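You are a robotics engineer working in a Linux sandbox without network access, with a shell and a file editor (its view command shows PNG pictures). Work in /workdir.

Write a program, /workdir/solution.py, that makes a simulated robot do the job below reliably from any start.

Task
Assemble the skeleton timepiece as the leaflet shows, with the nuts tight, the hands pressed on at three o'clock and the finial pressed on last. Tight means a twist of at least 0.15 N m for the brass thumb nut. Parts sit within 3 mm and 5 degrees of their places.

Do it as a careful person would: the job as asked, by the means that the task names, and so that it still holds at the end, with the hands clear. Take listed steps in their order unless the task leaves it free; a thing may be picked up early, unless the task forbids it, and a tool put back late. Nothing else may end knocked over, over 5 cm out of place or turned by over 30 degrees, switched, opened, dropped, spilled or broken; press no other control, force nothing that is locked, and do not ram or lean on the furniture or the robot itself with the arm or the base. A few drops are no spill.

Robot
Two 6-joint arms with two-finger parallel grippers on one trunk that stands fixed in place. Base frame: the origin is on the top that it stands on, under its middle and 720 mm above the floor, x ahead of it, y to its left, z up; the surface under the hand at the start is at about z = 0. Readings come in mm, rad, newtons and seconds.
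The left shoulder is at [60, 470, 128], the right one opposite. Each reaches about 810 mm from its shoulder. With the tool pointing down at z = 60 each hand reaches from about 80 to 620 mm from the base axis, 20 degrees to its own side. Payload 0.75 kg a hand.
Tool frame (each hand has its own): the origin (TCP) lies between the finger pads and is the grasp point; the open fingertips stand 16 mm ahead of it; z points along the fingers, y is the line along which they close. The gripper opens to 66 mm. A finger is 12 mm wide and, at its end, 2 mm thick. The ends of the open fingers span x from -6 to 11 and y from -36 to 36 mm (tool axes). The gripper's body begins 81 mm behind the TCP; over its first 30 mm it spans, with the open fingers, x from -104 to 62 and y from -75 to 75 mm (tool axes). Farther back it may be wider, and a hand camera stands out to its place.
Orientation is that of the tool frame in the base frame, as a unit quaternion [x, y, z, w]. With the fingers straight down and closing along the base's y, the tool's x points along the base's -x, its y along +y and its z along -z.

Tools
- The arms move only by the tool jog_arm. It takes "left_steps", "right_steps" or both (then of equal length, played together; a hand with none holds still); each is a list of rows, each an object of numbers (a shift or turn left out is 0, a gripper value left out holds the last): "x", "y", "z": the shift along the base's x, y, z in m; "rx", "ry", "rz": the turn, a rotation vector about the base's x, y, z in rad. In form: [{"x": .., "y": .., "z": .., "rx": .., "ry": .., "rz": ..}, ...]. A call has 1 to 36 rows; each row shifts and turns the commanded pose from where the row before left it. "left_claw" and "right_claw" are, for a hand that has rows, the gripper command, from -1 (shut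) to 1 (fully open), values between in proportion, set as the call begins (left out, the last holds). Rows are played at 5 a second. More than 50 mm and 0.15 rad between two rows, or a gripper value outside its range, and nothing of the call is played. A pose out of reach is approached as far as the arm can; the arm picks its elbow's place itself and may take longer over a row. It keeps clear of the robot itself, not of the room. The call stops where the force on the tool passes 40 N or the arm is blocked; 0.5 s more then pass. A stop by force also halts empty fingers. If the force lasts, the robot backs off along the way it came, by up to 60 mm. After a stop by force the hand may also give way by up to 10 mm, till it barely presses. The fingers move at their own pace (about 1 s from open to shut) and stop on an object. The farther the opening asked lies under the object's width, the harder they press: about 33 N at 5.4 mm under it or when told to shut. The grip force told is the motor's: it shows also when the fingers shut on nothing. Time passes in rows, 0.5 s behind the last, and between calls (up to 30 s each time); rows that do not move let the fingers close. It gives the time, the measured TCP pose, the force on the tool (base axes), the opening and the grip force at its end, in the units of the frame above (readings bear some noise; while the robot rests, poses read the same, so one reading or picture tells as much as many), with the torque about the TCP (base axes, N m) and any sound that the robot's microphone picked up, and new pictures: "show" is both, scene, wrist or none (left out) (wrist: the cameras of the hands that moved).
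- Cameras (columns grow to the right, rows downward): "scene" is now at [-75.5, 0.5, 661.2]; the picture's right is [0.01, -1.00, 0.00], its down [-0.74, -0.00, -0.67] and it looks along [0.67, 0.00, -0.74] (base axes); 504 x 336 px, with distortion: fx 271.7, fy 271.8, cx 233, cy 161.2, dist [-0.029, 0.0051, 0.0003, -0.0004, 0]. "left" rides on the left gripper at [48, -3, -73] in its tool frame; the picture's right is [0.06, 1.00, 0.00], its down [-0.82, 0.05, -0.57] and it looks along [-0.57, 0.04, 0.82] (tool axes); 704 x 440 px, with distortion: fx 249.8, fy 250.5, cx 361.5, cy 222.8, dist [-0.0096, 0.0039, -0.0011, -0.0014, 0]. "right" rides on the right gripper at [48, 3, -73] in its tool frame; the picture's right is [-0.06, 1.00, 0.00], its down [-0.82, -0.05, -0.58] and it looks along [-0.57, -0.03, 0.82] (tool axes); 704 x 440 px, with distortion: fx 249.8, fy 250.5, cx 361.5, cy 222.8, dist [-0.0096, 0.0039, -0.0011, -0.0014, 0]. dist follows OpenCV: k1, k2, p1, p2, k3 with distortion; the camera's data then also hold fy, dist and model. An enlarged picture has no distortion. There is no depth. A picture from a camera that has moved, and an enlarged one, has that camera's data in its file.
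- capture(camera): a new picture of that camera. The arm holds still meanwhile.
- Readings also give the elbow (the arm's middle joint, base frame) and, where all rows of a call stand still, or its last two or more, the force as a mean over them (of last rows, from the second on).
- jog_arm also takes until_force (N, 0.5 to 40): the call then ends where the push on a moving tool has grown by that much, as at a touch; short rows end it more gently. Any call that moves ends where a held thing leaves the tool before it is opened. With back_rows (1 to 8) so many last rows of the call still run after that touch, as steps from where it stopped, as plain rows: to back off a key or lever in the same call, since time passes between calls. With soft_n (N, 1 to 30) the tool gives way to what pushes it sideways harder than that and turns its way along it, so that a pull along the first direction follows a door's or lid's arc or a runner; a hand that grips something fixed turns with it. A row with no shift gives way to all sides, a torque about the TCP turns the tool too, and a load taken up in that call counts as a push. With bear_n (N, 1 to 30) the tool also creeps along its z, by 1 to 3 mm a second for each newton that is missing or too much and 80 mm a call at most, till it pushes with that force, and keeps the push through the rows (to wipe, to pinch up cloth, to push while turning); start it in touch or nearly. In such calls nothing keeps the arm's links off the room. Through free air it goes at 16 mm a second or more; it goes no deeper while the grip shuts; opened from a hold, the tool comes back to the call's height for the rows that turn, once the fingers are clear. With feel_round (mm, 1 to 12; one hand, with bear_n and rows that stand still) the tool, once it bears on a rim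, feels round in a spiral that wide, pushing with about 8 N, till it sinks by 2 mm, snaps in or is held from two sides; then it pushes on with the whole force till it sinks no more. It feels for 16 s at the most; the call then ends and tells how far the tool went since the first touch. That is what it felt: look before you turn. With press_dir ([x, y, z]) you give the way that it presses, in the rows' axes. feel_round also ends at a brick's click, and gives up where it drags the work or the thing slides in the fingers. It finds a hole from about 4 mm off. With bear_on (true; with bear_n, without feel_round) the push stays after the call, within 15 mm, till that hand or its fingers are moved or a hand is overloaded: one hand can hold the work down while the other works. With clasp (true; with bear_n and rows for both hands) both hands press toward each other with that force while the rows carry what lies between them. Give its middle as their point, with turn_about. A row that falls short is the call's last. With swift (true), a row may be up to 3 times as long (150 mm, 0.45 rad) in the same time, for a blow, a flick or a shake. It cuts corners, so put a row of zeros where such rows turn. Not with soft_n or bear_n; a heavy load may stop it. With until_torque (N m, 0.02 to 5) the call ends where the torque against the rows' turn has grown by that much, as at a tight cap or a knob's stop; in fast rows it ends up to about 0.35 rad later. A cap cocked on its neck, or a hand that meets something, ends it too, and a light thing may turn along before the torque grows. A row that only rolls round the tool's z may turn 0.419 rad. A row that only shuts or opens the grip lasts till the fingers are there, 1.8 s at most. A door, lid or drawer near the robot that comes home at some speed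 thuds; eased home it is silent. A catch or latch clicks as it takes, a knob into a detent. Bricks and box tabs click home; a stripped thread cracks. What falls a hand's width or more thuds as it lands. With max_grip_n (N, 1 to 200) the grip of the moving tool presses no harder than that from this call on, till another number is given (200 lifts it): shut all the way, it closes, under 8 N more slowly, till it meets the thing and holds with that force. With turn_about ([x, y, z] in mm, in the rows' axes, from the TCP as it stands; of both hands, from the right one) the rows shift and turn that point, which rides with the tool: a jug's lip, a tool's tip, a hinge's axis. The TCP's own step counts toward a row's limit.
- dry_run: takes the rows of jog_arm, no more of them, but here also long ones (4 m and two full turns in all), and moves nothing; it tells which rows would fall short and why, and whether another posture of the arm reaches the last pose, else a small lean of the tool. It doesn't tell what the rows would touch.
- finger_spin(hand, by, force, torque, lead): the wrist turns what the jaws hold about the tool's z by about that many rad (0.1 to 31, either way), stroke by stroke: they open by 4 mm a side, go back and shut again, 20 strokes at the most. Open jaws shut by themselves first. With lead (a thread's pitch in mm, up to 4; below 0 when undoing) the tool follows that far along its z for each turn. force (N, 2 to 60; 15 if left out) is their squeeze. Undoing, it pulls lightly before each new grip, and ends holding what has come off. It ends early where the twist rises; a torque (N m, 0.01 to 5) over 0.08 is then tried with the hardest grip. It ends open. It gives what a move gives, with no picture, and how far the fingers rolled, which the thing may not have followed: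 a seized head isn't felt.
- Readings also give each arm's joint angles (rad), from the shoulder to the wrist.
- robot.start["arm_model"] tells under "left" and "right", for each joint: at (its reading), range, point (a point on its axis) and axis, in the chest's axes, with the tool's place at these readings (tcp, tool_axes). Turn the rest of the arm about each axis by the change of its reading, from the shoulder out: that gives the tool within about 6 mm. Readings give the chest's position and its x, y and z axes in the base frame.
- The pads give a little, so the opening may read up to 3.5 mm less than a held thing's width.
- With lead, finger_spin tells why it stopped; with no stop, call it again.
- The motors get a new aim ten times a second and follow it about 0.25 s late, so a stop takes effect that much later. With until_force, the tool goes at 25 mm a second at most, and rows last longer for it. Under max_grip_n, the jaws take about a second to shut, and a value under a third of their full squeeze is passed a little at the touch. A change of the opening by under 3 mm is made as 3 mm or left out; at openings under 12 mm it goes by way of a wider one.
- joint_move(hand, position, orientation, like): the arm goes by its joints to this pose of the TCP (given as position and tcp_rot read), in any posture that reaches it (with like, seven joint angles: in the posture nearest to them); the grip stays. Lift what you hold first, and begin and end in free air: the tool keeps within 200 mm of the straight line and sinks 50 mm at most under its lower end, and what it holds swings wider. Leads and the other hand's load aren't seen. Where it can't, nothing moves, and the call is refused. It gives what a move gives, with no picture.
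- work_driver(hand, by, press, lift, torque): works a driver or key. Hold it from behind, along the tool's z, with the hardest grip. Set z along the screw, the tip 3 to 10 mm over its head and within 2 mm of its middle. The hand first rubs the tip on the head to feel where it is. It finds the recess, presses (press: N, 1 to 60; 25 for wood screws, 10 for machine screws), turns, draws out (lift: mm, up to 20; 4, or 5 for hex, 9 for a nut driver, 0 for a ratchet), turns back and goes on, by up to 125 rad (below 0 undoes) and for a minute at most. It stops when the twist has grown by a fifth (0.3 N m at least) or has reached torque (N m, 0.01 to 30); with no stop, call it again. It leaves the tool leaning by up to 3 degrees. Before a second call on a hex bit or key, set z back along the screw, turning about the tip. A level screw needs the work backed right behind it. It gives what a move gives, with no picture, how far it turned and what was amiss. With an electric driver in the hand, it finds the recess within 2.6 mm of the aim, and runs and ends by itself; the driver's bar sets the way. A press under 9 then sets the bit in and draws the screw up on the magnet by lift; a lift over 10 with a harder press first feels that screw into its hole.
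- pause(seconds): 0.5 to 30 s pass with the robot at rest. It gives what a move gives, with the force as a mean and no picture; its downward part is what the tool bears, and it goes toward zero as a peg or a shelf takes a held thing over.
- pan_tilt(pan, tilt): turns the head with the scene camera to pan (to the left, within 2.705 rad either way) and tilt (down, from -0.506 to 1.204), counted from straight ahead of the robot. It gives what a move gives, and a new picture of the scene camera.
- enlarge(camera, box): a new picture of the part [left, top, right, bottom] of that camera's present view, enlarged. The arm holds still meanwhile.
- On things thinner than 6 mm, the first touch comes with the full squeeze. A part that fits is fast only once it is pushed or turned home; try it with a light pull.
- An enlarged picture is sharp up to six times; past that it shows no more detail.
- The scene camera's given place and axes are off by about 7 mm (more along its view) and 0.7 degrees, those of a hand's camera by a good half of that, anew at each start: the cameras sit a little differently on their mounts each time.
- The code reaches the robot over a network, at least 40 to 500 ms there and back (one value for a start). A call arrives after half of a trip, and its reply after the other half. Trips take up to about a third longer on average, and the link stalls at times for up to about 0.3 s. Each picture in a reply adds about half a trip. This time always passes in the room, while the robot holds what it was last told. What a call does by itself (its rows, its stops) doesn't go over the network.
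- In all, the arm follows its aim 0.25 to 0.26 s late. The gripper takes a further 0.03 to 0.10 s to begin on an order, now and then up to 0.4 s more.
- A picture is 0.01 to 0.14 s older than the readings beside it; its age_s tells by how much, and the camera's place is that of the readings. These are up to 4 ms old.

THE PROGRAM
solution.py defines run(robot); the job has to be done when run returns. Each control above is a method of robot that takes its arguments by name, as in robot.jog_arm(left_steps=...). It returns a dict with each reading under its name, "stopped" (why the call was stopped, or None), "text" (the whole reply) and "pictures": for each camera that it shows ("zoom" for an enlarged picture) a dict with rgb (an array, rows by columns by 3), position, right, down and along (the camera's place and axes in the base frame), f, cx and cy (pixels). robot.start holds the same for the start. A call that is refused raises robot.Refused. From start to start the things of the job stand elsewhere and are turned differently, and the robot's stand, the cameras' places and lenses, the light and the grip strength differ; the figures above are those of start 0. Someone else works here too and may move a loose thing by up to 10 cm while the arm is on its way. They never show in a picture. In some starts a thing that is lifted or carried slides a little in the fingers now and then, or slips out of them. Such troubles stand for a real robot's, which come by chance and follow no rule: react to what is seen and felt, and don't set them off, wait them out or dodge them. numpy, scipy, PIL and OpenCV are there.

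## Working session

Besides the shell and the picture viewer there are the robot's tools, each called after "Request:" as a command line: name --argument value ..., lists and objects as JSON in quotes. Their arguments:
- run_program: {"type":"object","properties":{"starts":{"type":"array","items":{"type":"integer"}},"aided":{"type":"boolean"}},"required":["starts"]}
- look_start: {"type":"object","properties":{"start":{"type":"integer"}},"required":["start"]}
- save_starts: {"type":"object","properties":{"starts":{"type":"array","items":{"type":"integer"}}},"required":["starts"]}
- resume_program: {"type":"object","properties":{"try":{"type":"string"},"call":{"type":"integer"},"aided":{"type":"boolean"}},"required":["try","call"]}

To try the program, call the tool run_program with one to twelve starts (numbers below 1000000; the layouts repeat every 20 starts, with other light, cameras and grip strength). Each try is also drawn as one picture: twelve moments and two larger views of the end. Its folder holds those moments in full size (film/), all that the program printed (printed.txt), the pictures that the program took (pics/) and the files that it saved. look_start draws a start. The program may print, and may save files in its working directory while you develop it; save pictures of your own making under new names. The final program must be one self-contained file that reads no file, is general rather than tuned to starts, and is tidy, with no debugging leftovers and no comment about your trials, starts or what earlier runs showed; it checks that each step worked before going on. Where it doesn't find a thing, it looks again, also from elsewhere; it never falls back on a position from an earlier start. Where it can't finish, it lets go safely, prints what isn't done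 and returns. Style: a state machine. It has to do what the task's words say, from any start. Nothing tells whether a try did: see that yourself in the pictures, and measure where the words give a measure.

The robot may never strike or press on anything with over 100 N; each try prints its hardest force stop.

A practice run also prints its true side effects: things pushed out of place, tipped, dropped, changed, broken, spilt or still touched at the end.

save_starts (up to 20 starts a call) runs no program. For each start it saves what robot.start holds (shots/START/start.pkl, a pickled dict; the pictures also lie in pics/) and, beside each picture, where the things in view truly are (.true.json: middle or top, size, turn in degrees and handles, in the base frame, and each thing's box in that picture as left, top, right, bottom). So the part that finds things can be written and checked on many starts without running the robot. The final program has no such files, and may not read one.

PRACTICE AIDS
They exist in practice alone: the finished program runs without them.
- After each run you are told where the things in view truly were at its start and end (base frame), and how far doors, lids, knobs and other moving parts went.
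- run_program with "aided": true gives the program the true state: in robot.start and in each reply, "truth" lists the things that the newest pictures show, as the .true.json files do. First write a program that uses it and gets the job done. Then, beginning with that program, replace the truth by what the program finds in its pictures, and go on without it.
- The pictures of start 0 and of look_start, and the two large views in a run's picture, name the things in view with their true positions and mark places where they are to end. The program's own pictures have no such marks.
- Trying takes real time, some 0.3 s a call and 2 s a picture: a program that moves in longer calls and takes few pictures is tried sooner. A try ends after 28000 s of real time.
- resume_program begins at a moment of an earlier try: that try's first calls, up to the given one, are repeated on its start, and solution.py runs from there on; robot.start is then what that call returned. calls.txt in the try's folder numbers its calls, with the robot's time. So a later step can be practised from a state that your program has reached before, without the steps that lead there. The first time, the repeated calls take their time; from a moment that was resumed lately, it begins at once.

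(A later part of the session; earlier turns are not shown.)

```bash
cd /workdir && cat src/k_handle.py
```

```text
# ----------------------------------------------------------- handling a part

SEATED = 2.2


def surroundings(T, kind, margin):
    """Points round a part, for an enlarged picture to take in."""
    return (apply(T, kind.corners)[:, None] + margin * np.vstack([np.eye(3), -np.eye(3)])).reshape(-1, 3)


class Handling:
    """One arm carrying out one planned move of a part."""

    def __init__(self, scout, move):
        self.scout, self.scene = scout, scout.scene
        self.arm, self.part, self.kind, self.hold, self.goal = move.arm, move.part, move.part.kind, move.hold, move.goal
        self.part.T = self.part.T @ move.flip
        self.grip = self.planned_grip = move.grip
        self.final = move.final
        self.genuine = self.holding = self.on_post = self.tight = self.arm.snapped = False
        self.origin = self.part.T
        self.plate = self.scene.plate

    def aloft(self, T, height=CARRY_HEIGHT):
        """A pose of the tool, raised till neither it nor the part could meet anything."""
        lowest = min(apply(T @ inv(self.grip), self.kind.corners)[:, 2].min(), apply(T, TIP)[2])
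        return raised(T, max(height - lowest, 0))

    # Taking up

    def find_part(self, reach):
        """Finds the lying part anew, from where the hand is."""
        part = self.part
        picture = self.arm.picture(surroundings(part.T, self.kind, reach + 4))
        flat = abs(part.T[2, 2]) > 0.999
        fit = refine(picture, self.kind, part.T, self.scene.screens(part.middle, 60, part), reach, 0.01 if flat else 0.06, reach / 2, 0.7)
        trace('find', fit.support, fit.T[:3, 3], fit.T[:3, 3] - part.T[:3, 3], np.degrees(angle(fit.T[:3, 2], EZ))); mark((self.kind, fit.T))  #dev
        if fit.support < 0.45 * self.kind.plainness:
            return False
        part.T = turn_dial(picture, self.kind, fit.T)
        return True

    def backed(self, T, lift):
        """A pose of the tool, so many mm higher. From a tipped wheel it backs out along the fingers, to clear the disc."""
        return T @ pose(EZ * lift / min(T[2, 2], -0.45)) if self.kind.sprawling and abs(self.part.T[2, 2]) < 0.94 else raised(T, lift)

    def reach_for(self, grip=None):
        """Brings the open fingers round the part, as planned or for another grip."""
        arm, part = self.arm, self.part
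        self.grip = self.planned_grip if grip is None else grip
        tip = apply(part.T @ self.grip, TIP)[2]
        lift = apply(part.T, self.kind.corners)[:, 2].max() + 8 - tip
        self.scout.travel(arm, self.aloft(self.backed(part.T @ self.grip, lift)), self.hold.opening)
        for higher, reach in (max(80 - tip, 40) - lift, 14), (0, 4):
            arm.glide(raised(self.backed(part.T @ self.grip, lift), higher))
            if not self.find_part(reach):
                raise Mishap("it is not where it was")
        self.genuine = True
        for lift, tolerance in (lift - 3, 1.5), (2, 1.5), (0, 1.1):
            self.home_in(lift, tolerance)

    def home_in(self, lift, tolerance):
        """Steers the pads to so many mm above their place on the part."""
        arm, T = self.arm, self.backed(self.part.T @ self.grip, lift)
        for gain in (1, 0.7, 0.6, 0.6, 0):
            miss = apply(arm.tool(), PAD) - apply(T, PAD)
            aside = np.hypot(*miss[:2])
            trace('  reach', lift, gain, miss, arm.load()) if gain < 0.65 else 0  #dev
            if aside < tolerance and abs(miss[2]) < max(tolerance, 1.1 + lift / 2):
                return
            if miss[2] > 3 and (gain == 0 and lift < 3 or arm.load() > 10):
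                raise Mishap("the fingers were stopped on their way down")
            if 0 < gain < 1 and aside < tolerance + 0.5 and abs(miss[2]) > 2:
                arm.sink(miss[2], PAD)
            elif gain:
                arm.steer(T, PAD, 0.4 + lift / 6, gain)

    def shut(self, max_grip_n=200):
        arm = self.arm
        held = inv(arm.tool()) @ self.part.T
        arm.set_fingers(0, max_grip_n=max_grip_n)
        trace('shut', arm.opening, self.hold.width, (inv(self.part.T @ self.grip) @ arm.tool())[:3, 3], arm.force)  #dev
        if not self.hold.least < arm.opening < self.hold.width + 2.5:
            self.genuine = False
            raise Mishap("the fingers did not close on the part")
        self.grip = inv(pose(-EY * apply(held @ self.grip, PAD)[1]) @ held)
        self.holding = True

    def lift(self):
        arm, self.origin = self.arm, self.part.T
        arm.follow(arm.line(arm.tool(), raised(arm.tool(), 30), 12) + arm.line(raised(arm.tool(), 30), self.aloft(arm.tool())))
        self.see_held(arm.picture(surroundings(arm.tool() @ inv(self.grip), self.kind, 8)))

    def see_held(self, picture, screens=()):
        """Finds how the part sits in the fingers. Unless it is plainly as it was, it is sought more widely."""
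        tool = self.arm.tool()
        T, pad = tool @ inv(self.grip), apply(tool, PAD)
        axis, closing, away = T[:3, 2], tool[:3, 1], unit(pad - picture.eye)
        axes, rolls, fits = square_up(np.c_[cross(closing, axis), closing, axis]), self.kind in (ANCHOR, HOUR, MINUTE), []
        for spread in (1, 3):
            prior = stiffness([0.03, 0.05 * spread, 0.04 * spread ** rolls], [1.5 * spread, 1, 1.5 * spread], axes)
            steps = np.arange(-spread, spread + 1)
            guesses = [moved(T, np.r_[0.06 * i * closing + 0.09 * k * axis, 1.8 * j * away], pad)
                       for i, j, k in product(steps, steps, steps if rolls else [0]) if abs(i) + abs(j) + abs(k) <= 2 * spread]
            fit = seek_edges(picture, self.kind.solids, guesses, apply(self.grip, PAD), prior, 2 * spread, screens, 2 * spread, T)
            fits.append((fit.support - 0.04 * spread, fit))
            if fit.support > 0.72 * self.kind.plainness:
                break
        fit = max(fits, key=lambda item: item[0])[1]
        change = inv(tool) @ fit.T @ inv(T) @ tool  #dev
        trace('held', fit.support, 'pad', apply(change, PAD) - PAD, 'turn', np.degrees(rotvec(change)), 'opening', self.arm.opening) if fit.support < 0.7 or np.abs(apply(change, PAD) - PAD).max() > 0.5 or np.abs(rotvec(change)).max() > 0.02 else 0; mark((self.kind, fit.T))  #dev
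        if fit.support < 0.35 * self.kind.plainness:
            raise Mishap("the part is not seen in the fingers")
        self.part.T = turn_dial(picture, self.kind, fit.T)
        self.grip = inv(self.part.T) @ tool

    # Putting on a post

    def over(self, step, gap):
        """The tool's pose that holds the part's mouth so far above the post's tip."""
        return pose(self.bias) @ self.goal @ pose(EZ * (step.travel + gap)) @ self.grip

    def see_plate(self, picture):
        before = self.plate.T
        if not self.plate.update(picture, [(self.kind.solids, self.part.T)]):
            raise Mishap("the plate is not where it was")
        self.goal = self.plate.T @ inv(before) @ self.goal

    def sight(self, step, span=50):
        """Sees plate and part in one picture, and notes where the part's mouth is from the post's tip."""
        arm = self.arm
        self.part.T = arm.tool() @ inv(self.grip)
        posts = apply(self.plate.T, [step.tip, self.plate.tip])
        picture = arm.picture(np.vstack([posts[0] + ring(span, -25, 8), posts[1] + ring(20, 0, 8),
                                         apply(self.part.T, np.vstack([step.mouth + ring(30, 15, 8), self.kind.corners]))]))
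        self.see_held(picture, [(self.plate.shape, self.plate.T)])
        self.see_plate(picture)
        self.offset = apply(inv(self.plate.T), apply(self.part.T, step.mouth) - self.bias) - step.tip
        trace('offset', self.offset, 'tilt', np.degrees(rotvec(inv(self.goal) @ self.part.T)), arm.force)  #dev

    def track(self, step):
        """Begins to follow the plate, from where the scene has it."""
        self.goal = self.scene.plate.T @ inv(self.plate.T) @ self.goal
        self.plate, self.bias = Tracker(self.arm, self.scene.assembly(), self.scene.plate.T, step.tip), np.zeros(3)

    def align(self, step):
        arm = self.arm
        self.track(step)
        self.scout.travel(arm, self.aloft(self.over(step, 25)))
        arm.glide(self.over(step, 22))
        self.sight(step, 200)
        arm.glide(self.over(step, 7), 8)
        self.sight(step)

    def hover(self, step, mouths, aside):
        """Brings the mouth into line with the post, a little above it."""
        for tolerance, gain in zip((0.5, 0.6, 0.7, 0.8, 1, 1.2, 1.5), (1, 0.7, 0.6, 0.6, 0.6, 0.6, 0.6)):
            tolerance = max(tolerance, np.linalg.norm(aside) / 3.5)
            if not 1.5 < self.offset[2] < 11:
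                self.arm.sink(self.offset[2] - 6, PAD)
            elif np.hypot(*(self.offset - aside)[:2]) > tolerance:
                self.arm.steer(pose(aside) @ self.over(step, np.clip(self.offset[2], 4, 8)), mouths, 2.5, gain)
            else:
                return
            self.sight(step)

    def tap(self, step, mouths, aside):
        self.hover(step, mouths, aside)
        self.arm.sink(self.offset[2] + 9, PAD)
        self.sight(step)

    def back_off(self, step, trust):
        """Lifts the part off the post's tip. Where it was stopped tells how deep in the picture the tip truly is."""
        ray = apply(self.plate.T, step.tip) - self.arm.camera()[:3, 3]
        if abs(self.offset[2]) < 3.5:
            self.bias = self.bias + trust * self.offset[2] * ray / ray[2]
        trace('blocked; bias', self.bias)  #dev
        self.arm.sink(-17, PAD, True)
        self.sight(step)

    def engage(self, step, mouths):
        """Taps the part onto the tip of a post. One that goes on only a little way first feels how high the tip is."""
        if step.bite < 3:
            self.tap(step, mouths, 4.3 * self.arm.tool()[:3, 1] * [1, 1, 0])
            self.back_off(step, 1)
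        for aside in np.vstack([np.zeros((3, 3)), ring(1.3, 0, 4)]):
            self.tap(step, mouths, aside)
            if self.offset[2] > -step.bite:
                trace('stir')  #dev
                self.arm.stir()
                self.sight(step)
            if self.offset[2] < -step.bite:
                return
            self.back_off(step, 0.7 * (step.bite > 3))
        raise Mishap("the part did not go on its post")

    def slide_down(self, step, gap):
        arm = self.arm
        arm.follow(arm.line(arm.tool(arm.due), self.over(step, gap), 6), touching=True)
        self.sight(step)

    def insert(self, step):
        mouths = [apply(inv(self.grip), step.mouth)]
        self.engage(step, mouths)
        if self.kind is BRIDGE:
            self.slide_down(BRIDGE_END, 6)
            self.engage(BRIDGE_END, mouths + [apply(inv(self.grip), BRIDGE_END.mouth)])
        self.on_post = True

    def seat(self, step):
        """Slides the part down to its seat. Where it hangs on the way, it is worked round till it drops."""
        if self.kind.keyed and self.kind is not BRIDGE and self.offset[2] + step.travel > 9:
            self.slide_down(step, 8 - step.travel)
            self.point(step)
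        self.slide_down(step, (1.5 if step.fixing == "PRESS" else 0.5) - step.travel)
        self.point(step)
        for radius in (0, 1.5, 2.5, 3.5):
            gap = self.offset[2] + step.travel
            if gap < 3:
                break
            self.arm.sink(min(gap, 3), PAD, True)
            if radius:
                self.arm.wiggle(radius)
            self.sight(step)

    def misturn(self, step):
        """How far the held part is turned on its post and, if it is to be pressed on, cocked; zero where that is slight."""
        pressed, keyed = step.fixing == "PRESS", self.kind.keyed and self.kind is not BRIDGE
        error = rotvec(self.arm.tool() @ inv(self.grip) @ inv(self.goal)) * [pressed, pressed, keyed]
        return error * (np.abs(error) > rad([4.5, 4.5, 1.2]))

    def point(self, step):
        """Turns the held part on its post till it is straight. A clock hand is looked at closely for that."""
        arm = self.arm
        for _ in range(4):
            if self.kind in (HOUR, MINUTE):
                self.grip = turn(-EZ * rotvec(inv(self.part.T) @ self.see_seated(step).T)[2]) @ self.grip
            if arm.snapped or not self.misturn(step).any():
                return
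            T = moved(arm.tool(arm.due), np.r_[-0.85 * self.misturn(step), 0, 0, 0], apply(self.goal, step.mouth))
            arm.follow([arm.joints(arm.reachable(T))] * 2, touching=True)
            self.sight(step)

    def bear_down(self, step, point):
        """Presses harder each time, till the part snaps home, the fingers slide or the arm can do no more.

        The finial cocks easily, so it is worked round under the load.
        """
        arm = self.arm
        top = apply(arm.tool(), point)[2]
        with suppress(Mishap):
            for _ in range(12):
                if arm.snapped or apply(arm.tool(), point)[2] < top - 6 or arm.load() > 22:
                    return
                arm.push(5 if arm.load() < 2 else 3, point)
                trace('  push', _, 'sunk', top - apply(arm.tool(), point)[2], 'load', arm.load(), arm.force, _tr(_NAMES[self.kind.name]))  #dev
                if self.kind is FINIAL and arm.load() > 6 and not arm.snapped:
                    arm.stir(0.6, 0)
                    trace('  stirred', 'sunk', top - apply(arm.tool(), point)[2], 'load', arm.load(), arm.force, _tr(_NAMES[self.kind.name]))  #dev
                if self.holding and not arm.snapped and (self.misturn(step).any() or apply(arm.tool(), point)[2] < top - 4):
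                    self.sight(step)
                    self.point(step)

    def press(self, step):
        self.seat(step)
        self.bear_down(step, apply(inv(self.grip), step.mouth))

    def tamp(self, step):
        """Presses on top of the free part with the fingertips, which straddle the pin if that stands out."""
        arm = self.arm
        self.withdraw()
        leans = rad([0, 10, 20, 30])
        grips = np.array([pose(EZ * (self.kind.height + 3), tool_axes(0, lean)) @ pose(-TIP - EX * min(20 * lean, 4)) for lean in leans])
        grips = (SPINS[:, None] @ grips).reshape(-1, 4, 4)
        costs = pose_costs(arm, self.scene, self.goal @ grips, self.hold.opening, 40, self.part) + 20 * np.tile(leans, len(SPINS))
        costs += 4 * np.linalg.norm(grips[:, :3, 0] - self.planned_grip[:3, 0], axis=1)
        self.reach_for(grips[costs.argmin()])
        corner = apply(inv(self.grip), EZ * (self.kind.height + 3))
        arm.set_fingers(0 if self.kind is FINIAL else 4.8)
        arm.sink(apply(inv(self.part.T) @ arm.tool(), corner)[2] - self.kind.height + 1, corner)
        trace('tamp', np.degrees(angle(self.grip[:3, 2], -EZ)), apply(inv(self.part.T) @ arm.tool(), corner), _tr(_NAMES[self.kind.name]))  #dev
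        self.bear_down(step, corner)
        arm.relax()
        arm.sink(-8, corner)
        arm.set_fingers(self.hold.opening)

    def let_go(self):
        arm = self.arm
        with suppress(Mishap):
            arm.relax()
        arm.set_fingers(min(OPEN, self.hold.width + 8), max_grip_n=200)
        self.holding = False
        arm.glide(self.backed(arm.tool(), 25), 12)

    def see_seated(self, step):
        """Finds how high the part sits on its post and which way it points; gives its fit."""
        picture = self.arm.picture(surroundings(self.goal, self.kind, 25))
        self.part.T = self.part.T if self.holding else self.goal
        self.see_plate(picture)
        post, keyed = apply(self.plate.T, step.tip), self.kind in (ANCHOR, HOUR, MINUTE)
        guesses = [moved(self.goal, np.r_[EZ * yaw, EZ * height], post)
                   for height in np.arange(-2, 15, 2) for yaw in np.arange(-3 * keyed, 3 * keyed + 1) * 0.09]
        prior, screens = stiffness([0.02, 0.02, 0.1], [1, 1, 3]), [(self.plate.shape, self.plate.T)]
        fit = seek_edges(picture, self.kind.solids, guesses, self.kind.centre, prior, 1.5, screens, 4)
        if keyed:
            guesses = [fit.T @ turn(EZ * yaw) for yaw in np.arange(-4, 5) * 0.035]
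            fit = max((fit_edges([picture], self.kind.solids, T, self.kind.centre, prior, (3, 2, 2), screens) for T in guesses),
                      key=lambda fit: fit.support)
        fit.T = turn_dial(picture, self.kind, fit.T)
        trace('check', fit.support, (inv(self.goal) @ fit.T)[:3, 3], np.degrees(rotvec(inv(self.goal) @ fit.T)), _tr(_NAMES.get(self.kind.name, self.kind.name), self.goal[:3, 3])); mark((self.kind, fit.T))  #dev
        return fit

    def inspect(self, step, near):
        """How far the free part is above its seat, and how far it points aside.

        It is seen from where the hand is, if that is near, else from the side.
        """
        looks = []
        for bearing in [None] * (near and self.kind is not BRIDGE) + [0, 0.7 * self.arm.sign]:
            if bearing is not None:
                self.withdraw()
                self.scout.view(self.arm, apply(self.goal, self.kind.centre), 215, bearing, rad(30), rad(20))
            fit = self.see_seated(step)
            error, support = inv(self.goal) @ fit.T, fit.support / self.kind.plainness
            looks.append((support - 0.15 * (error[2, 3] > SEATED), fit.T, error[2, 3], abs(rotvec(error)[2]) * self.kind.keyed))
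            if support > 0.5 and (error[2, 3] < SEATED or bearing is not None or step.fixing != "SEAT"):
                break
        merit, self.part.T, gap, askew = max(looks, key=lambda look: look[0])
        if merit < 0.33:
            self.on_post = False
            raise Mishap("the part is not seen on its post")
        return gap, askew

    def plate_has_strayed(self):
        posts = [[*post, STUD_TOP] for post in STUDS]
        return np.linalg.norm(apply(self.plate.T, posts) - apply(self.scene.plate.T, posts), axis=1).max() > 6

    # Putting on the bench

    def lay_down(self):
        arm = self.arm
        self.scout.travel(arm, self.aloft(self.goal @ self.grip))
        arm.glide(raised(self.goal @ self.grip, 25))
        self.see_held(arm.picture(surroundings(arm.tool() @ inv(self.grip), self.kind, 8)))
        for lift in (8, -2):
            arm.steer(raised(self.goal @ self.grip, lift), PAD)
        self.part.T = self.goal
        self.let_go()

    def withdraw(self):
        """Lifts the hand straight up, clear of everything."""
        arm = self.arm
        for height in (CARRY_HEIGHT, CARRY_HEIGHT - 15, CARRY_HEIGHT - 30):
            T = self.aloft(arm.tool(), height) if self.holding else raised(arm.tool(), max(height - apply(arm.tool(), TIP)[2], 0))
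            if arm.leeway(T) > 0:
                break
        arm.glide(T)
```

```bash
cd /workdir && cat src/z_job.py
```

```text
# --------------------------------------------------------------------- job

MAX_MISHAPS, MAX_SEARCHES, MAX_RELAYS, MAX_REGRIPS = 8, 5, 8, 4


class State(Enum):
    CALIBRATE = auto()
    SURVEY = auto()
    CHOOSE = auto()
    LOCATE = auto()
    SEARCH = auto()
    PICK = auto()
    RELAY = auto()
    ALIGN = auto()
    INSERT = auto()
    SEAT = auto()
    SCREW = auto()
    PRESS = auto()
    TAMP = auto()
    CHECK = auto()
    REGRIP = auto()
    RECOVER = auto()
    FINISH = auto()
    DONE = auto()


class Job:
    """The state machine. The method of each state does its work and gives the next state."""

    def __init__(self, robot):
        self.scout = Scout(robot)
        self.scene = self.scout.scene
        self.done = self.mishaps = self.searches = self.relays = self.regrips = 0
        self.handling, self.plate_in_doubt, self.faults = None, False, []

    def run(self, state=State.CALIBRATE):
        while state is not State.DONE:
            try:
                state = getattr(self, state.name.lower())()
            except Mishap as mishap:
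                print(f"step {self.done + 1}, {state.name.lower()}: {mishap}")
                if self.done >= FRAGILE: return  #dev
                self.mishaps += 1
                self.plate_in_doubt |= state in (State.ALIGN, State.INSERT, State.SEAT, State.SCREW, State.PRESS, State.TAMP, State.CHECK)
                if self.mishaps > MAX_MISHAPS + 3:
                    state = State.FINISH
                elif state not in (State.CALIBRATE, State.SURVEY):
                    state = State.RECOVER

    @property
    def step(self):
        return LEAFLET[self.done]

    def calibrate(self):
        for arm in self.scout.arms:
            self.scout.rest(arm)
        for arm in self.scout.arms:
            self.scout.calibrate(arm)
        return State.SURVEY

    def survey(self):
        self.scout.survey()
        trace('missing', [kind.name for kind in self.scout.missing(KINDS + [BRIDGE])], len(self.scene.parts))  #dev
        return State.CHOOSE

    def choose(self):
        if self.done == STOP: return State.DONE  #dev
        if self.done == len(LEAFLET) or self.mishaps > MAX_MISHAPS or self.relays > MAX_RELAYS:
            return State.FINISH
        if self.plate_in_doubt:
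            return State.LOCATE
        if self.handling:
            return State.CHECK
        parts = [part for part in self.scene.parts if part.kind is self.step.kind and not part.mounted]
        if not parts:
            return State.SEARCH
        move = cheapest(plan_move(self.scout.arms, self.scene, part, self.step, self.relays) for part in parts)
        if move.cost >= NEVER:
            self.scout.lose(move.part, move.part.middle, False)
            raise Mishap("found no way to take it")
        trace('==', self.step.kind.name, move.arm.side, 'final' if move.final else 'relay', 'cost', move.cost, 'pitch', round(np.degrees(move.hold.pitch)), 'h', apply(move.hold.T, PAD)[2], 'from', move.part.middle, round(np.degrees(angle(move.part.T[:3, 2], EZ))), 'to', move.goal[:3, 3], round(np.degrees(angle(move.goal[:3, 2], EZ))))  #dev
        self.handling = Handling(self.scout, move)
        return State.PICK

    def locate(self):
        self.scout.locate_plate()
        self.plate_in_doubt = False
        return State.CHOOSE

    def search(self):
        if self.searches > MAX_SEARCHES:
            return State.FINISH
        if not self.scout.search(self.step.kind, self.searches):
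            self.searches += 1
        return State.CHOOSE

    def pick(self):
        handling = self.handling
        self.scene.tried_grips.append(handling.part.T @ handling.grip)
        handling.reach_for()
        handling.shut()
        handling.lift()
        return State.ALIGN if handling.final else State.RELAY

    def relay(self):
        """Lays the part down. Unless it stands upright, it may have rolled, and is sought anew."""
        handling, part = self.handling, self.handling.part
        handling.lay_down()
        handling.withdraw()
        if part.T[2, 2] < 0.99:
            self.scout.lose(part, part.middle, True)
        self.handling, self.relays = None, self.relays + 1
        return State.CHOOSE

    def align(self):
        self.handling.align(self.step)
        return State.INSERT

    def insert(self):
        self.handling.insert(self.step)
        return State[self.step.fixing]

    def seat(self):
        self.handling.seat(self.step)
        return State.CHECK

    def screw(self):
        if self.handling.holding:
            self.handling.let_go()
        self.handling.withdraw()
        self.handling = Screwing(self.scout, self.handling.part, self.step)
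        self.handling.tighten()
        return State.CHECK

    def press(self):
        self.handling.press(self.step)
        return State.CHECK

    def tamp(self):
        self.handling.tamp(self.step)
        return State.CHECK

    def check(self):
        """Lets go and looks. A part that is not as it should be is worked on again, unless it is fast."""
        handling, near, name = self.handling, self.handling.holding, self.step.kind.name
        if near:
            handling.let_go()
        else:
            handling.track(self.step)
        gap, askew = handling.inspect(self.step, near)
        fixed = {"SEAT": True, "SCREW": handling.tight, "PRESS": handling.arm.snapped}[self.step.fixing]
        if self.step.fixing != "SEAT" and fixed:
            self.faults += [f"the {name} is fast, but sits badly"] * bool(askew > rad(8) or gap > 3.5)
        elif gap > SEATED or askew > rad(3) or not fixed:
            self.regrips += 1
            if self.regrips <= MAX_REGRIPS:
                tampable = self.step.fixing == "PRESS" and gap < 5 and askew < rad(2.5)
                return State.TAMP if tampable and self.regrips % 2 else State.REGRIP
            if gap > 3:
                return State.FINISH
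            self.faults.append(f"the {name} may be loose or point aside")
        handling.part.T, handling.part.mounted = self.scene.plate.T @ inv(handling.plate.T) @ handling.goal, True
        self.plate_in_doubt = handling.plate_has_strayed()
        self.done += 1
        self.mishaps = self.searches = self.relays = self.regrips = 0
        self.handling, self.scene.tried_grips = None, []
        handling.withdraw()
        return State.CHOOSE

    def regrip(self):
        """Takes hold again of a part that sits badly on its post."""
        if self.step.kind is not NUT:
            self.handling.withdraw()
            self.handling.reach_for()
            self.handling.shut()
            self.handling.sight(self.step)
        return State[self.step.fixing]

    def recover(self):
        """Frees the hand. A part on its post stays there, one that is still held is put back, any other is sought anew."""
        handling = self.handling
        if handling:
            arm = handling.arm
            place = apply(arm.tool(), TIP) if handling.holding else handling.part.middle
            handling.holding &= arm.opening > handling.hold.least
            if handling.holding and not handling.on_post:
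                handling.withdraw()
                handling.goal = handling.origin
                return State.RELAY
            if handling.holding:
                handling.let_go()
            else:
                arm.set_fingers(handling.hold.opening)
                arm.glide(handling.backed(arm.tool(), 25))
            handling.withdraw()
            if not handling.on_post:
                self.scout.lose(handling.part, place, handling.genuine)
                self.handling = None
        return State.CHOOSE

    def finish(self):
        for arm in self.scout.arms:
            with suppress(Mishap):
                arm.set_fingers(OPEN)
                arm.glide(raised(arm.tool(), max(CARRY_HEIGHT - apply(arm.tool(), TIP)[2], 0)))
            with suppress(Mishap):
                self.scout.rest(arm)
        if self.faults or self.done < len(LEAFLET):
            print("not done:", ", ".join(self.faults + [step.kind.name for step in LEAFLET[self.done:]]))
        return State.DONE


def run(robot):
    Job(robot).run()
```

```bash
cd /workdir && cat src/f_arm.py
```

```text
# -------------------------------------------------------------------- arms

class Mishap(Exception):
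    """A step went wrong in a way that can be tried again."""


JOINTS = [0, 1, 3, 4, 5, 6]
JERKS = np.array([1.5, 3, 5, 1, 1, 1.5]) / 1000
STIFFNESS = np.array([43, 265, 227, 10.4, 37, 10.4])
OPEN = 66
TIP = np.array([2.5, 0, 16])
HULL = np.array([TIP] + [(x, y, -81) for x in (-104, 62) for y in (-75, 0, 75)] + [(0, 0, -140), (0, 0, -200)])
HULL_ROOM = np.array([20] + [0] * 6 + [40, 40])


def tool_axes(bearing, lean):
    """The fingers point down, leaning out along a bearing; the camera is on the side behind that bearing."""
    return rot(EZ * bearing) @ rot(EY * (np.pi - lean))


def finger_section(back, opening, side):
    """The four corners of a finger, so far back from its tip (tool frame)."""
    near, far = 7.4 + 0.2 * back + 0.9 * max(back - 52, 0), -2.4 - 0.35 * back
    inner, outer = opening / 2 + 0.1 * back, opening / 2 + 1.6 + 0.46 * back
    return np.array([[x, side * y, TIP[2] - back] for x in (near, far) for y in (inner, outer)])


def finger_edges(opening):
    lines = []
    for side in (-1, 1):
        tip, back = finger_section(0, opening, side), finger_section(30, opening, side)
        for A, B, n in (tip[1], back[1], 16), (tip[2], back[2], 14), (tip[0], tip[2], 10):
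            lines.append((A + 0.06 * (B - A), A + 0.94 * (B - A), n))
    return [Lines(lines)]


class Arm:
    """One arm: its kinematics, its joints' friction, its gripper and its camera.

    Joint angles are those that the motors read; poses are true ones, as far as `errors`
    (six joint offsets, a small turn of the camera and a small shift of the hand) is known.
    """

    def __init__(self, robot, side):
        self.robot, self.side = robot, side
        start, model = robot.start, robot.start["arm_model"][side]
        points = np.array(model["point"])[JOINTS]
        upper = points[2] - points[1]
        self.shoulder = points[1] + start["chest position"]
        self.links = np.linalg.norm([upper, points[4] - points[2], model["tcp"] - points[4]], axis=1)
        self.sign = np.sign(model["axis"][0][2])
        self.knee = np.arctan2(cross(model["axis"][1], EZ) @ upper, upper[2]) - model["at"][1]
        self.range = np.array(model["range"])[JOINTS]
        self.range[2, 0], self.range[3], self.range[4, 0] = self.knee + 0.25, (-1.9, 1.9), 0.2
        self.errors, self.snapped = np.zeros(12), False
        self.note(start)
        self.lose_aim()
        self.friction = np.array([6, 13, 9, 2, 2.5, 4.5]) / 1000
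        self.told_mount = inv(self.forward(self.q)) @ self.told_camera(start["pictures"][side])
        self.mount = self.told_mount
        self.wide = Picture(start["pictures"][side], self.camera())
        self.mat = np.array([85.0, 120.0, 150.0])

    # Kinematics

    def forward(self, q):
        waist = rot(EZ * self.sign * q[0])
        upper, fore = waist @ rot(EY * (q[1] + self.knee)), waist @ rot(EY * (q[1] + q[2]))
        hand = fore @ rot(EZ * self.sign * q[3]) @ rot(EY * q[4]) @ rot(EZ * self.sign * q[5])
        return pose(self.shoulder + np.c_[upper[:, 2], fore[:, 2], hand[:, 2]] @ self.links, hand)

    def inverse(self, T):
        """Joint angles for a pose or an array of poses; out of reach, the arm is stretched."""
        R, (a, b, c) = T[..., :3, :3], self.links
        x, y, z = np.moveaxis(T[..., :3, 3] - c * R[..., 2] - self.shoulder, -1, 0)
        waist = np.arctan2(y, x)
        bend = np.arccos(np.clip((x * x + y * y + z * z - a * a - b * b) / (2 * a * b), -1, 1))
        upper = np.arctan2(np.hypot(x, y), z) - np.arctan2(b * np.sin(bend), a + b * np.cos(bend))
        M = Rotation.from_euler("ZY", np.stack([waist, upper + bend], -1)).inv().as_matrix() @ R
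        return np.stack([self.sign * waist, upper - self.knee, bend + self.knee,
                         self.sign * np.arctan2(M[..., 1, 2], M[..., 0, 2]), np.arccos(np.clip(M[..., 2, 2], -1, 1)),
                         self.sign * np.arctan2(M[..., 2, 1], -M[..., 2, 0])], -1)

    def joints(self, T):
        return self.inverse(T @ pose(-self.errors[9:])) - self.errors[:6]

    def leeway(self, T):
        """How far the joints are from their limits at a pose (negative: out of reach)."""
        q = self.joints(T)
        return np.minimum(q - self.range[:, 0], self.range[:, 1] - q).min(-1)

    def crowding(self, T):
        """By how many mm the hand comes too near the robot's trunk or the arm's own foot, at a pose or an array of poses."""
        X = placed(T, HULL)
        trunk, foot = np.hypot(X[..., 0], X[..., 1]) - HULL_ROOM, np.linalg.norm(X - self.shoulder * [1, 1, 0], axis=-1)
        return np.maximum(np.maximum(95 - trunk, 160 - foot).max(-1), 0)

    def reachable(self, T):
        """The pose itself or, if that is out of reach, the nearest one with the hand leaning about its fingertips."""
        if self.leeway(T) > 0:
            return T
        tip = apply(T, TIP)
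        across = unit(cross(EZ, tip - self.shoulder))
        poses = np.array([moved(T, np.r_[across * lean, 0, 0, 0], tip) for lean in sorted(np.arange(-0.7, 0.7, 0.02), key=abs)])
        able = self.leeway(poses) > 0
        if not able.any():
            raise Mishap("the way is out of reach")
        return poses[able.argmax()]

    def tool(self, q=None):
        return self.forward((self.q if q is None else q) + self.errors[:6]) @ pose(self.errors[9:])

    def camera(self, errors=None):
        errors = self.errors if errors is None else errors
        return self.forward(self.q + errors[:6]) @ moved(self.mount, errors[6:], TIP)

    def bearing(self, point):
        return heading(point - self.shoulder)

    # Moving

    def ask(self, control, **arguments):
        try:
            reply = getattr(self.robot, control)(**arguments)
        except self.robot.Refused as refusal:
            raise Mishap(f"{control} was refused: {refusal}") from refusal
        self.snapped |= "snap" in (reply.get("heard") or "")
        return reply

    def note(self, reply):
        side = self.side
        self.q = self.inverse(pose(reply[side + "_position"], Rotation.from_quat(reply[side + "_tcp_rot"]).as_matrix()))
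        self.opening = reply[side + "_grip_width"]
        self.force, self.torque = np.array(reply[side + "_wrist_force"]), np.array(reply[side + "_torque"])
        self.stopped, self.text = reply["stopped"], reply["text"]

    def command(self, aims, opening=None, **options):
        """Sends the motors' aim through these joint angles."""
        rows, before = [], self.forward(self.aim)
        for aim in aims:
            after = self.forward(aim)
            step = np.r_[(after[:3, 3] - before[:3, 3]) / 1000, rotvec(after[:3, :3] @ before[:3, :3].T)]
            n = int(max(np.linalg.norm(step[:3]) / 0.049, np.linalg.norm(step[3:]) / 0.149) / (3 if options.get("swift") else 1)) + 1
            rows += [dict(zip(("x", "y", "z", "rx", "ry", "rz"), map(float, step / n)))] * n
            before = after
        if opening is not None:
            options[self.side + "_claw"] = float(np.clip(2 * opening / OPEN - 1, -1, 1))
        self.aim = aims[-1]
        for first in range(0, len(rows), 36):
            self.note(self.ask("jog_arm", **{self.side + "_steps": rows[first:first + 36]}, **options))
            if self.stopped or "out of reach" in self.text:
                self.lose_aim()
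                if self.stopped and "until_torque" in options:
                    return
                raise Mishap(self.stopped or "the arm fell short of its way")

    def lose_aim(self):
        """After the robot has moved its aim by itself, takes it to be where the arm is."""
        self.aim, self.due, self.sure, self.way = self.q.copy(), self.q.copy(), False, np.zeros(6)

    def fix_aim(self):
        """In free air, sets the motors' aim to a known pose."""
        T = self.forward(self.aim)
        self.note(self.ask("joint_move", hand=self.side, position=T[:3, 3].tolist(), like=np.insert(self.aim, 2, 0).tolist(),
                           orientation=Rotation.from_matrix(T[:3, :3]).as_quat().tolist()))
        self.due, self.sure, self.way = self.q.copy(), True, np.zeros(6)

    def play(self, q):
        """How far each joint trails its aim; the shoulder's friction grows with its load."""
        wrist = self.forward(q) @ pose(-self.links[2] * EZ)
        return self.friction * [1, 0.42 + np.hypot(*(wrist[:3, 3] - self.shoulder)[:2]) / 900, 1, 1, 1, 1]

    def follow(self, path, opening=None, touching=False, **options):
        """Moves the joints through a path. A joint that turns back is first led across its friction.

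        A joint that stays still is relieved of its strain, so that it doesn't creep.
        The path begins where the joints are or, when `touching` something, where they would be without it.
        """
        aims, aim, q = [], self.aim, self.due if touching else self.q
        moving = np.abs(path - q).max(0) > 1e-9
        for goal in path:
            step = goal - q
            step[(np.abs(step) < 0.0007) & (step * self.way <= 0)] = 0
            way = moving * np.where(step == 0, self.way, np.sign(step))
            aim, q, self.way = aim + step + (way - self.way) * self.play(goal), q + step, way
            aims.append(aim)
        self.due = q
        self.command(aims, opening, **options)

    def line(self, start, end, pace=45):
        """Joint angles along a straight move, `pace` mm or less to a row."""
        shift, twist = end[:3, 3] - start[:3, 3], rotvec(end[:3, :3] @ start[:3, :3].T)
        n = int(max(np.linalg.norm(shift) / pace, np.linalg.norm(twist) / 0.13)) + 1
        poses = [pose(start[:3, 3] + s * shift, rot(s * twist) @ start[:3, :3]) for s in np.arange(1, n + 1) / n]
        return [self.joints(self.reachable(T)) for T in poses]

    def arc(self, start, end):
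        """Joint angles along an even move of all joints."""
        coarse = np.array([self.forward(q) for q in np.linspace(start, end, 9)])
        length = np.linalg.norm(np.diff(coarse[:, :3, 3], axis=0), axis=1).max() * 8
        twist = max(np.linalg.norm(rotvec(B[:3, :3] @ A[:3, :3].T)) for A, B in zip(coarse, coarse[1:])) * 8
        return list(np.linspace(start, end, int(max(length / 46, twist / 0.14)) + 2)[1:])

    def travel(self, T, opening=None):
        """Swings the arm to a pose, never lower on the way than a straight line would be."""
        if np.abs(self.aim - self.q).max() > 0.06:
            trace('!! aim lost', self.aim - self.q)  #dev
            self.lose_aim()
        if not self.sure:
            self.fix_aim()
        path = self.arc(self.q, self.joints(self.reachable(T)))
        poses = np.array([self.tool(q) for q in path])
        poses[:, 2, 3] = np.maximum(poses[:, 2, 3], np.linspace(self.tool()[2, 3], T[2, 3], len(path) + 1)[1:])
        self.follow([high if leeway > 0 else q for q, high, leeway in zip(path, self.joints(poses), self.leeway(poses))], opening)

    def glide(self, T, pace=45, opening=None):
        self.follow(self.line(self.tool(), T, pace), opening)

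    def steer(self, T, points, slack=1.0, gain=1.0):
        """A short move that brings some points of the tool to where pose T has them, in height within the slack.

        The big joints move in jerks, so they are left still where the others can make up for them.
        """
        def error(q):
            tool = self.tool(q)
            miss = (apply(tool, points) - apply(T, points)) / [0.2, 0.2, slack]
            return np.r_[miss.ravel(), rotvec(tool @ inv(T)) / [0.005, 0.005, 0.012]]

        goal = self.joints(T)
        J = np.stack([error(goal + 1e-4 * e) / 1e-4 for e in np.eye(6)], 1)
        risk, plans = ((J * JERKS) ** 2).sum(0), []
        for still in product((False, True), repeat=6):
            still, miss = np.array(still), self.q - goal
            miss[~still] = np.linalg.lstsq(J[:, ~still], -J[:, still] @ miss[still], rcond=None)[0]
            plans.append((((J @ miss) ** 2).sum() + risk[~still].sum(), goal + miss))
        self.inch(self.q, self.q + gain * (min(plans, key=lambda plan: plan[0])[1] - self.q))

    def sink(self, depth, point, touching=False):
        """Lowers a point of the tool by the shoulder alone, which keeps it closely in line."""
        start, shoulder = self.due if touching else self.q, np.eye(6)[1]
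        rate = (apply(self.tool(start), point) - apply(self.tool(start + 1e-4 * shoulder), point))[2] / 1e-4
        self.inch(start, start + shoulder * depth / rate, touching)

    def inch(self, start, end, touching=False):
        rows = int(np.linalg.norm((self.tool(start) - self.tool(end))[:3, 3]) / 5) + 2
        self.follow(list(np.linspace(start, end, rows)[1:]) + [end], touching=touching)

    def stir(self, size=1.0, harder=0.005):
        """Circles the fingertips in a widening spiral, pressing down a little harder."""
        s = np.linspace(0, 1, 19)[1:]
        radius, phase = size * (0.35 + 0.65 * s), 6 * np.pi * s
        shifts = np.c_[0 * s, harder * s, 0 * s, 0.022 * radius * np.sin(phase), 0.014 * radius * np.cos(phase), 0 * s]
        rest = shifts[-1] * np.eye(6)[1]
        self.due = self.due + rest
        self.command(list(self.aim + shifts) + [self.aim + rest])

    def wiggle(self, radius):
        """Works the whole hand round a small level circle."""
        shifts = np.vstack([ring(radius, 0, 8), ring(radius, 0, 8)[:2], np.zeros((2, 3))])
        self.follow([self.joints(pose(shift) @ self.tool(self.due)) for shift in shifts], touching=True)

    def push(self, force, point):
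        """Strains the joints so that a point of the tool presses straight down harder by so many newtons.

        It eases off at the end, so that nothing gives way between two calls, when no sound is told.
        """
        rates = np.array([apply(self.tool(self.q + 1e-4 * e) - self.tool(), point)[2] for e in np.eye(6)]) / 1e-4
        strain = -rates / 1000 / STIFFNESS
        self.due = self.due + force * strain
        self.command([self.aim + (force + extra) * strain for extra in (0, 3, 3, 3, 3, 3, 0)])

    def load(self):
        """How hard the tool bears down. The elbow's friction shows as a force that is mostly level, and is taken out."""
        return self.force[2] - 0.3 * self.force[:2] @ unit((self.tool()[:3, 3] - self.shoulder)[:2])

    def relax(self):
        """Takes the strain out of the joints, so that the hand stays put when it lets go."""
        self.follow([self.q, self.q], touching=True)

    def set_fingers(self, opening, **options):
        self.command([self.aim], opening, **options)

    def gauge_friction(self):
        """Rocks all joints to and fro, and takes their friction from how far they trail."""
        here, lags = self.aim, []
        for way in (1, -1, 1, -1):
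            self.command([here - way * 0.035] * 2 + [here - way * 0.02, here - way * 0.01, here, here])
            lags.append(way * (here - self.q))
        found = np.clip(np.mean(lags, axis=0) * self.friction / self.play(here), 0.001, 0.025)
        self.friction = self.friction + [0.75, 0.75, 0.35, 0.5, 0.3, 0.6] * (found - self.friction)
        self.way = -np.ones(6)
        trace('friction', self.friction * 1000)  #dev

    # Seeing

    @staticmethod
    def told_camera(data):
        return pose(data["position"], square_up(np.c_[data["right"], data["down"], data["along"]]))

    def picture(self, X=None, masked=True):
        """A new picture: the whole view, or an enlargement that takes in the points X."""
        if X is None:
            data = self.ask("capture", camera=self.side)["pictures"][self.side]
        else:
            data = self.ask("enlarge", camera=self.side, box=self.box(X))["pictures"]["zoom"]
        self.q = self.inverse(self.told_camera(data) @ inv(self.told_mount))
        picture = Picture(data, self.camera())
        if masked:
            self.mask_fingers(picture)
        if X is None:
            mat = mat_colour(picture)
            self.mat = self.mat if mat is None else mat
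        return picture

    def box(self, X):
        self.wide.camera, size = self.camera(), self.wide.size
        uv = np.clip(self.wide.project(X), 0, size)
        span = np.ceil(size * np.clip((np.ptp(uv, axis=0) / size).max(), 1 / 6, 1)).astype(int)
        corner = np.clip((uv.min(0) + uv.max(0) - span) / 2, 0, size - span).astype(int)
        return [int(v) for v in np.r_[corner, corner + span]]

    def mask_fingers(self, picture):
        for side in (-1, 1):
            for backs in (-0.6, 50), (50, 72):
                sections = np.vstack([finger_section(back, self.opening - 0.8, side) for back in backs])
                sections += [[0.7, 0, 0], [0.7, 1.2 * side, 0], [-0.7, 0, 0], [-0.7, 1.2 * side, 0]] * 2
                picture.block(apply(self.tool(), sections))

    def find_mount(self):
        """Finds where the camera truly sits, from the fingertips' outline at two openings."""
        views = []
        for opening in (24, OPEN):
            self.set_fingers(opening)
            span = TIP + [[x, y, 0] for x in (-28, 22) for y in (-self.opening / 2 - 22, self.opening / 2 + 22)]
            views.append((self.picture(apply(self.tool(), span), masked=False), self.opening))
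        tool, prior = self.tool(), stiffness(0.001, 8)
        toward = unit(apply(tool, TIP) - self.camera()[:3, 3])
        guesses = [pose(toward * depth) @ tool for depth in np.arange(-12, 12.1, 1.5)]
        fits = [seek_edges(picture, finger_edges(opening), guesses, TIP, prior, 12) for picture, opening in views]
        if min(fit.support for fit in fits) < 0.5:
            raise Mishap("the fingertips were not made out")
        weights = [fit.information[3:, 3:] for fit in fits]
        tip = np.linalg.solve(sum(weights), sum(w @ fit.pivot for w, fit in zip(weights, fits)))
        self.mount = pose(TIP - apply(inv(tool), tip)) @ self.mount

    def viewpoint(self, point, distance, bearing, lean, slant):
        """The tool's pose from which the camera sees a point at a slant to the fingers."""
        R = tool_axes(bearing, lean)
        return pose(point - R @ (self.mount[:3, 3] + distance * rot(-slant * EY) @ EZ), R)
```

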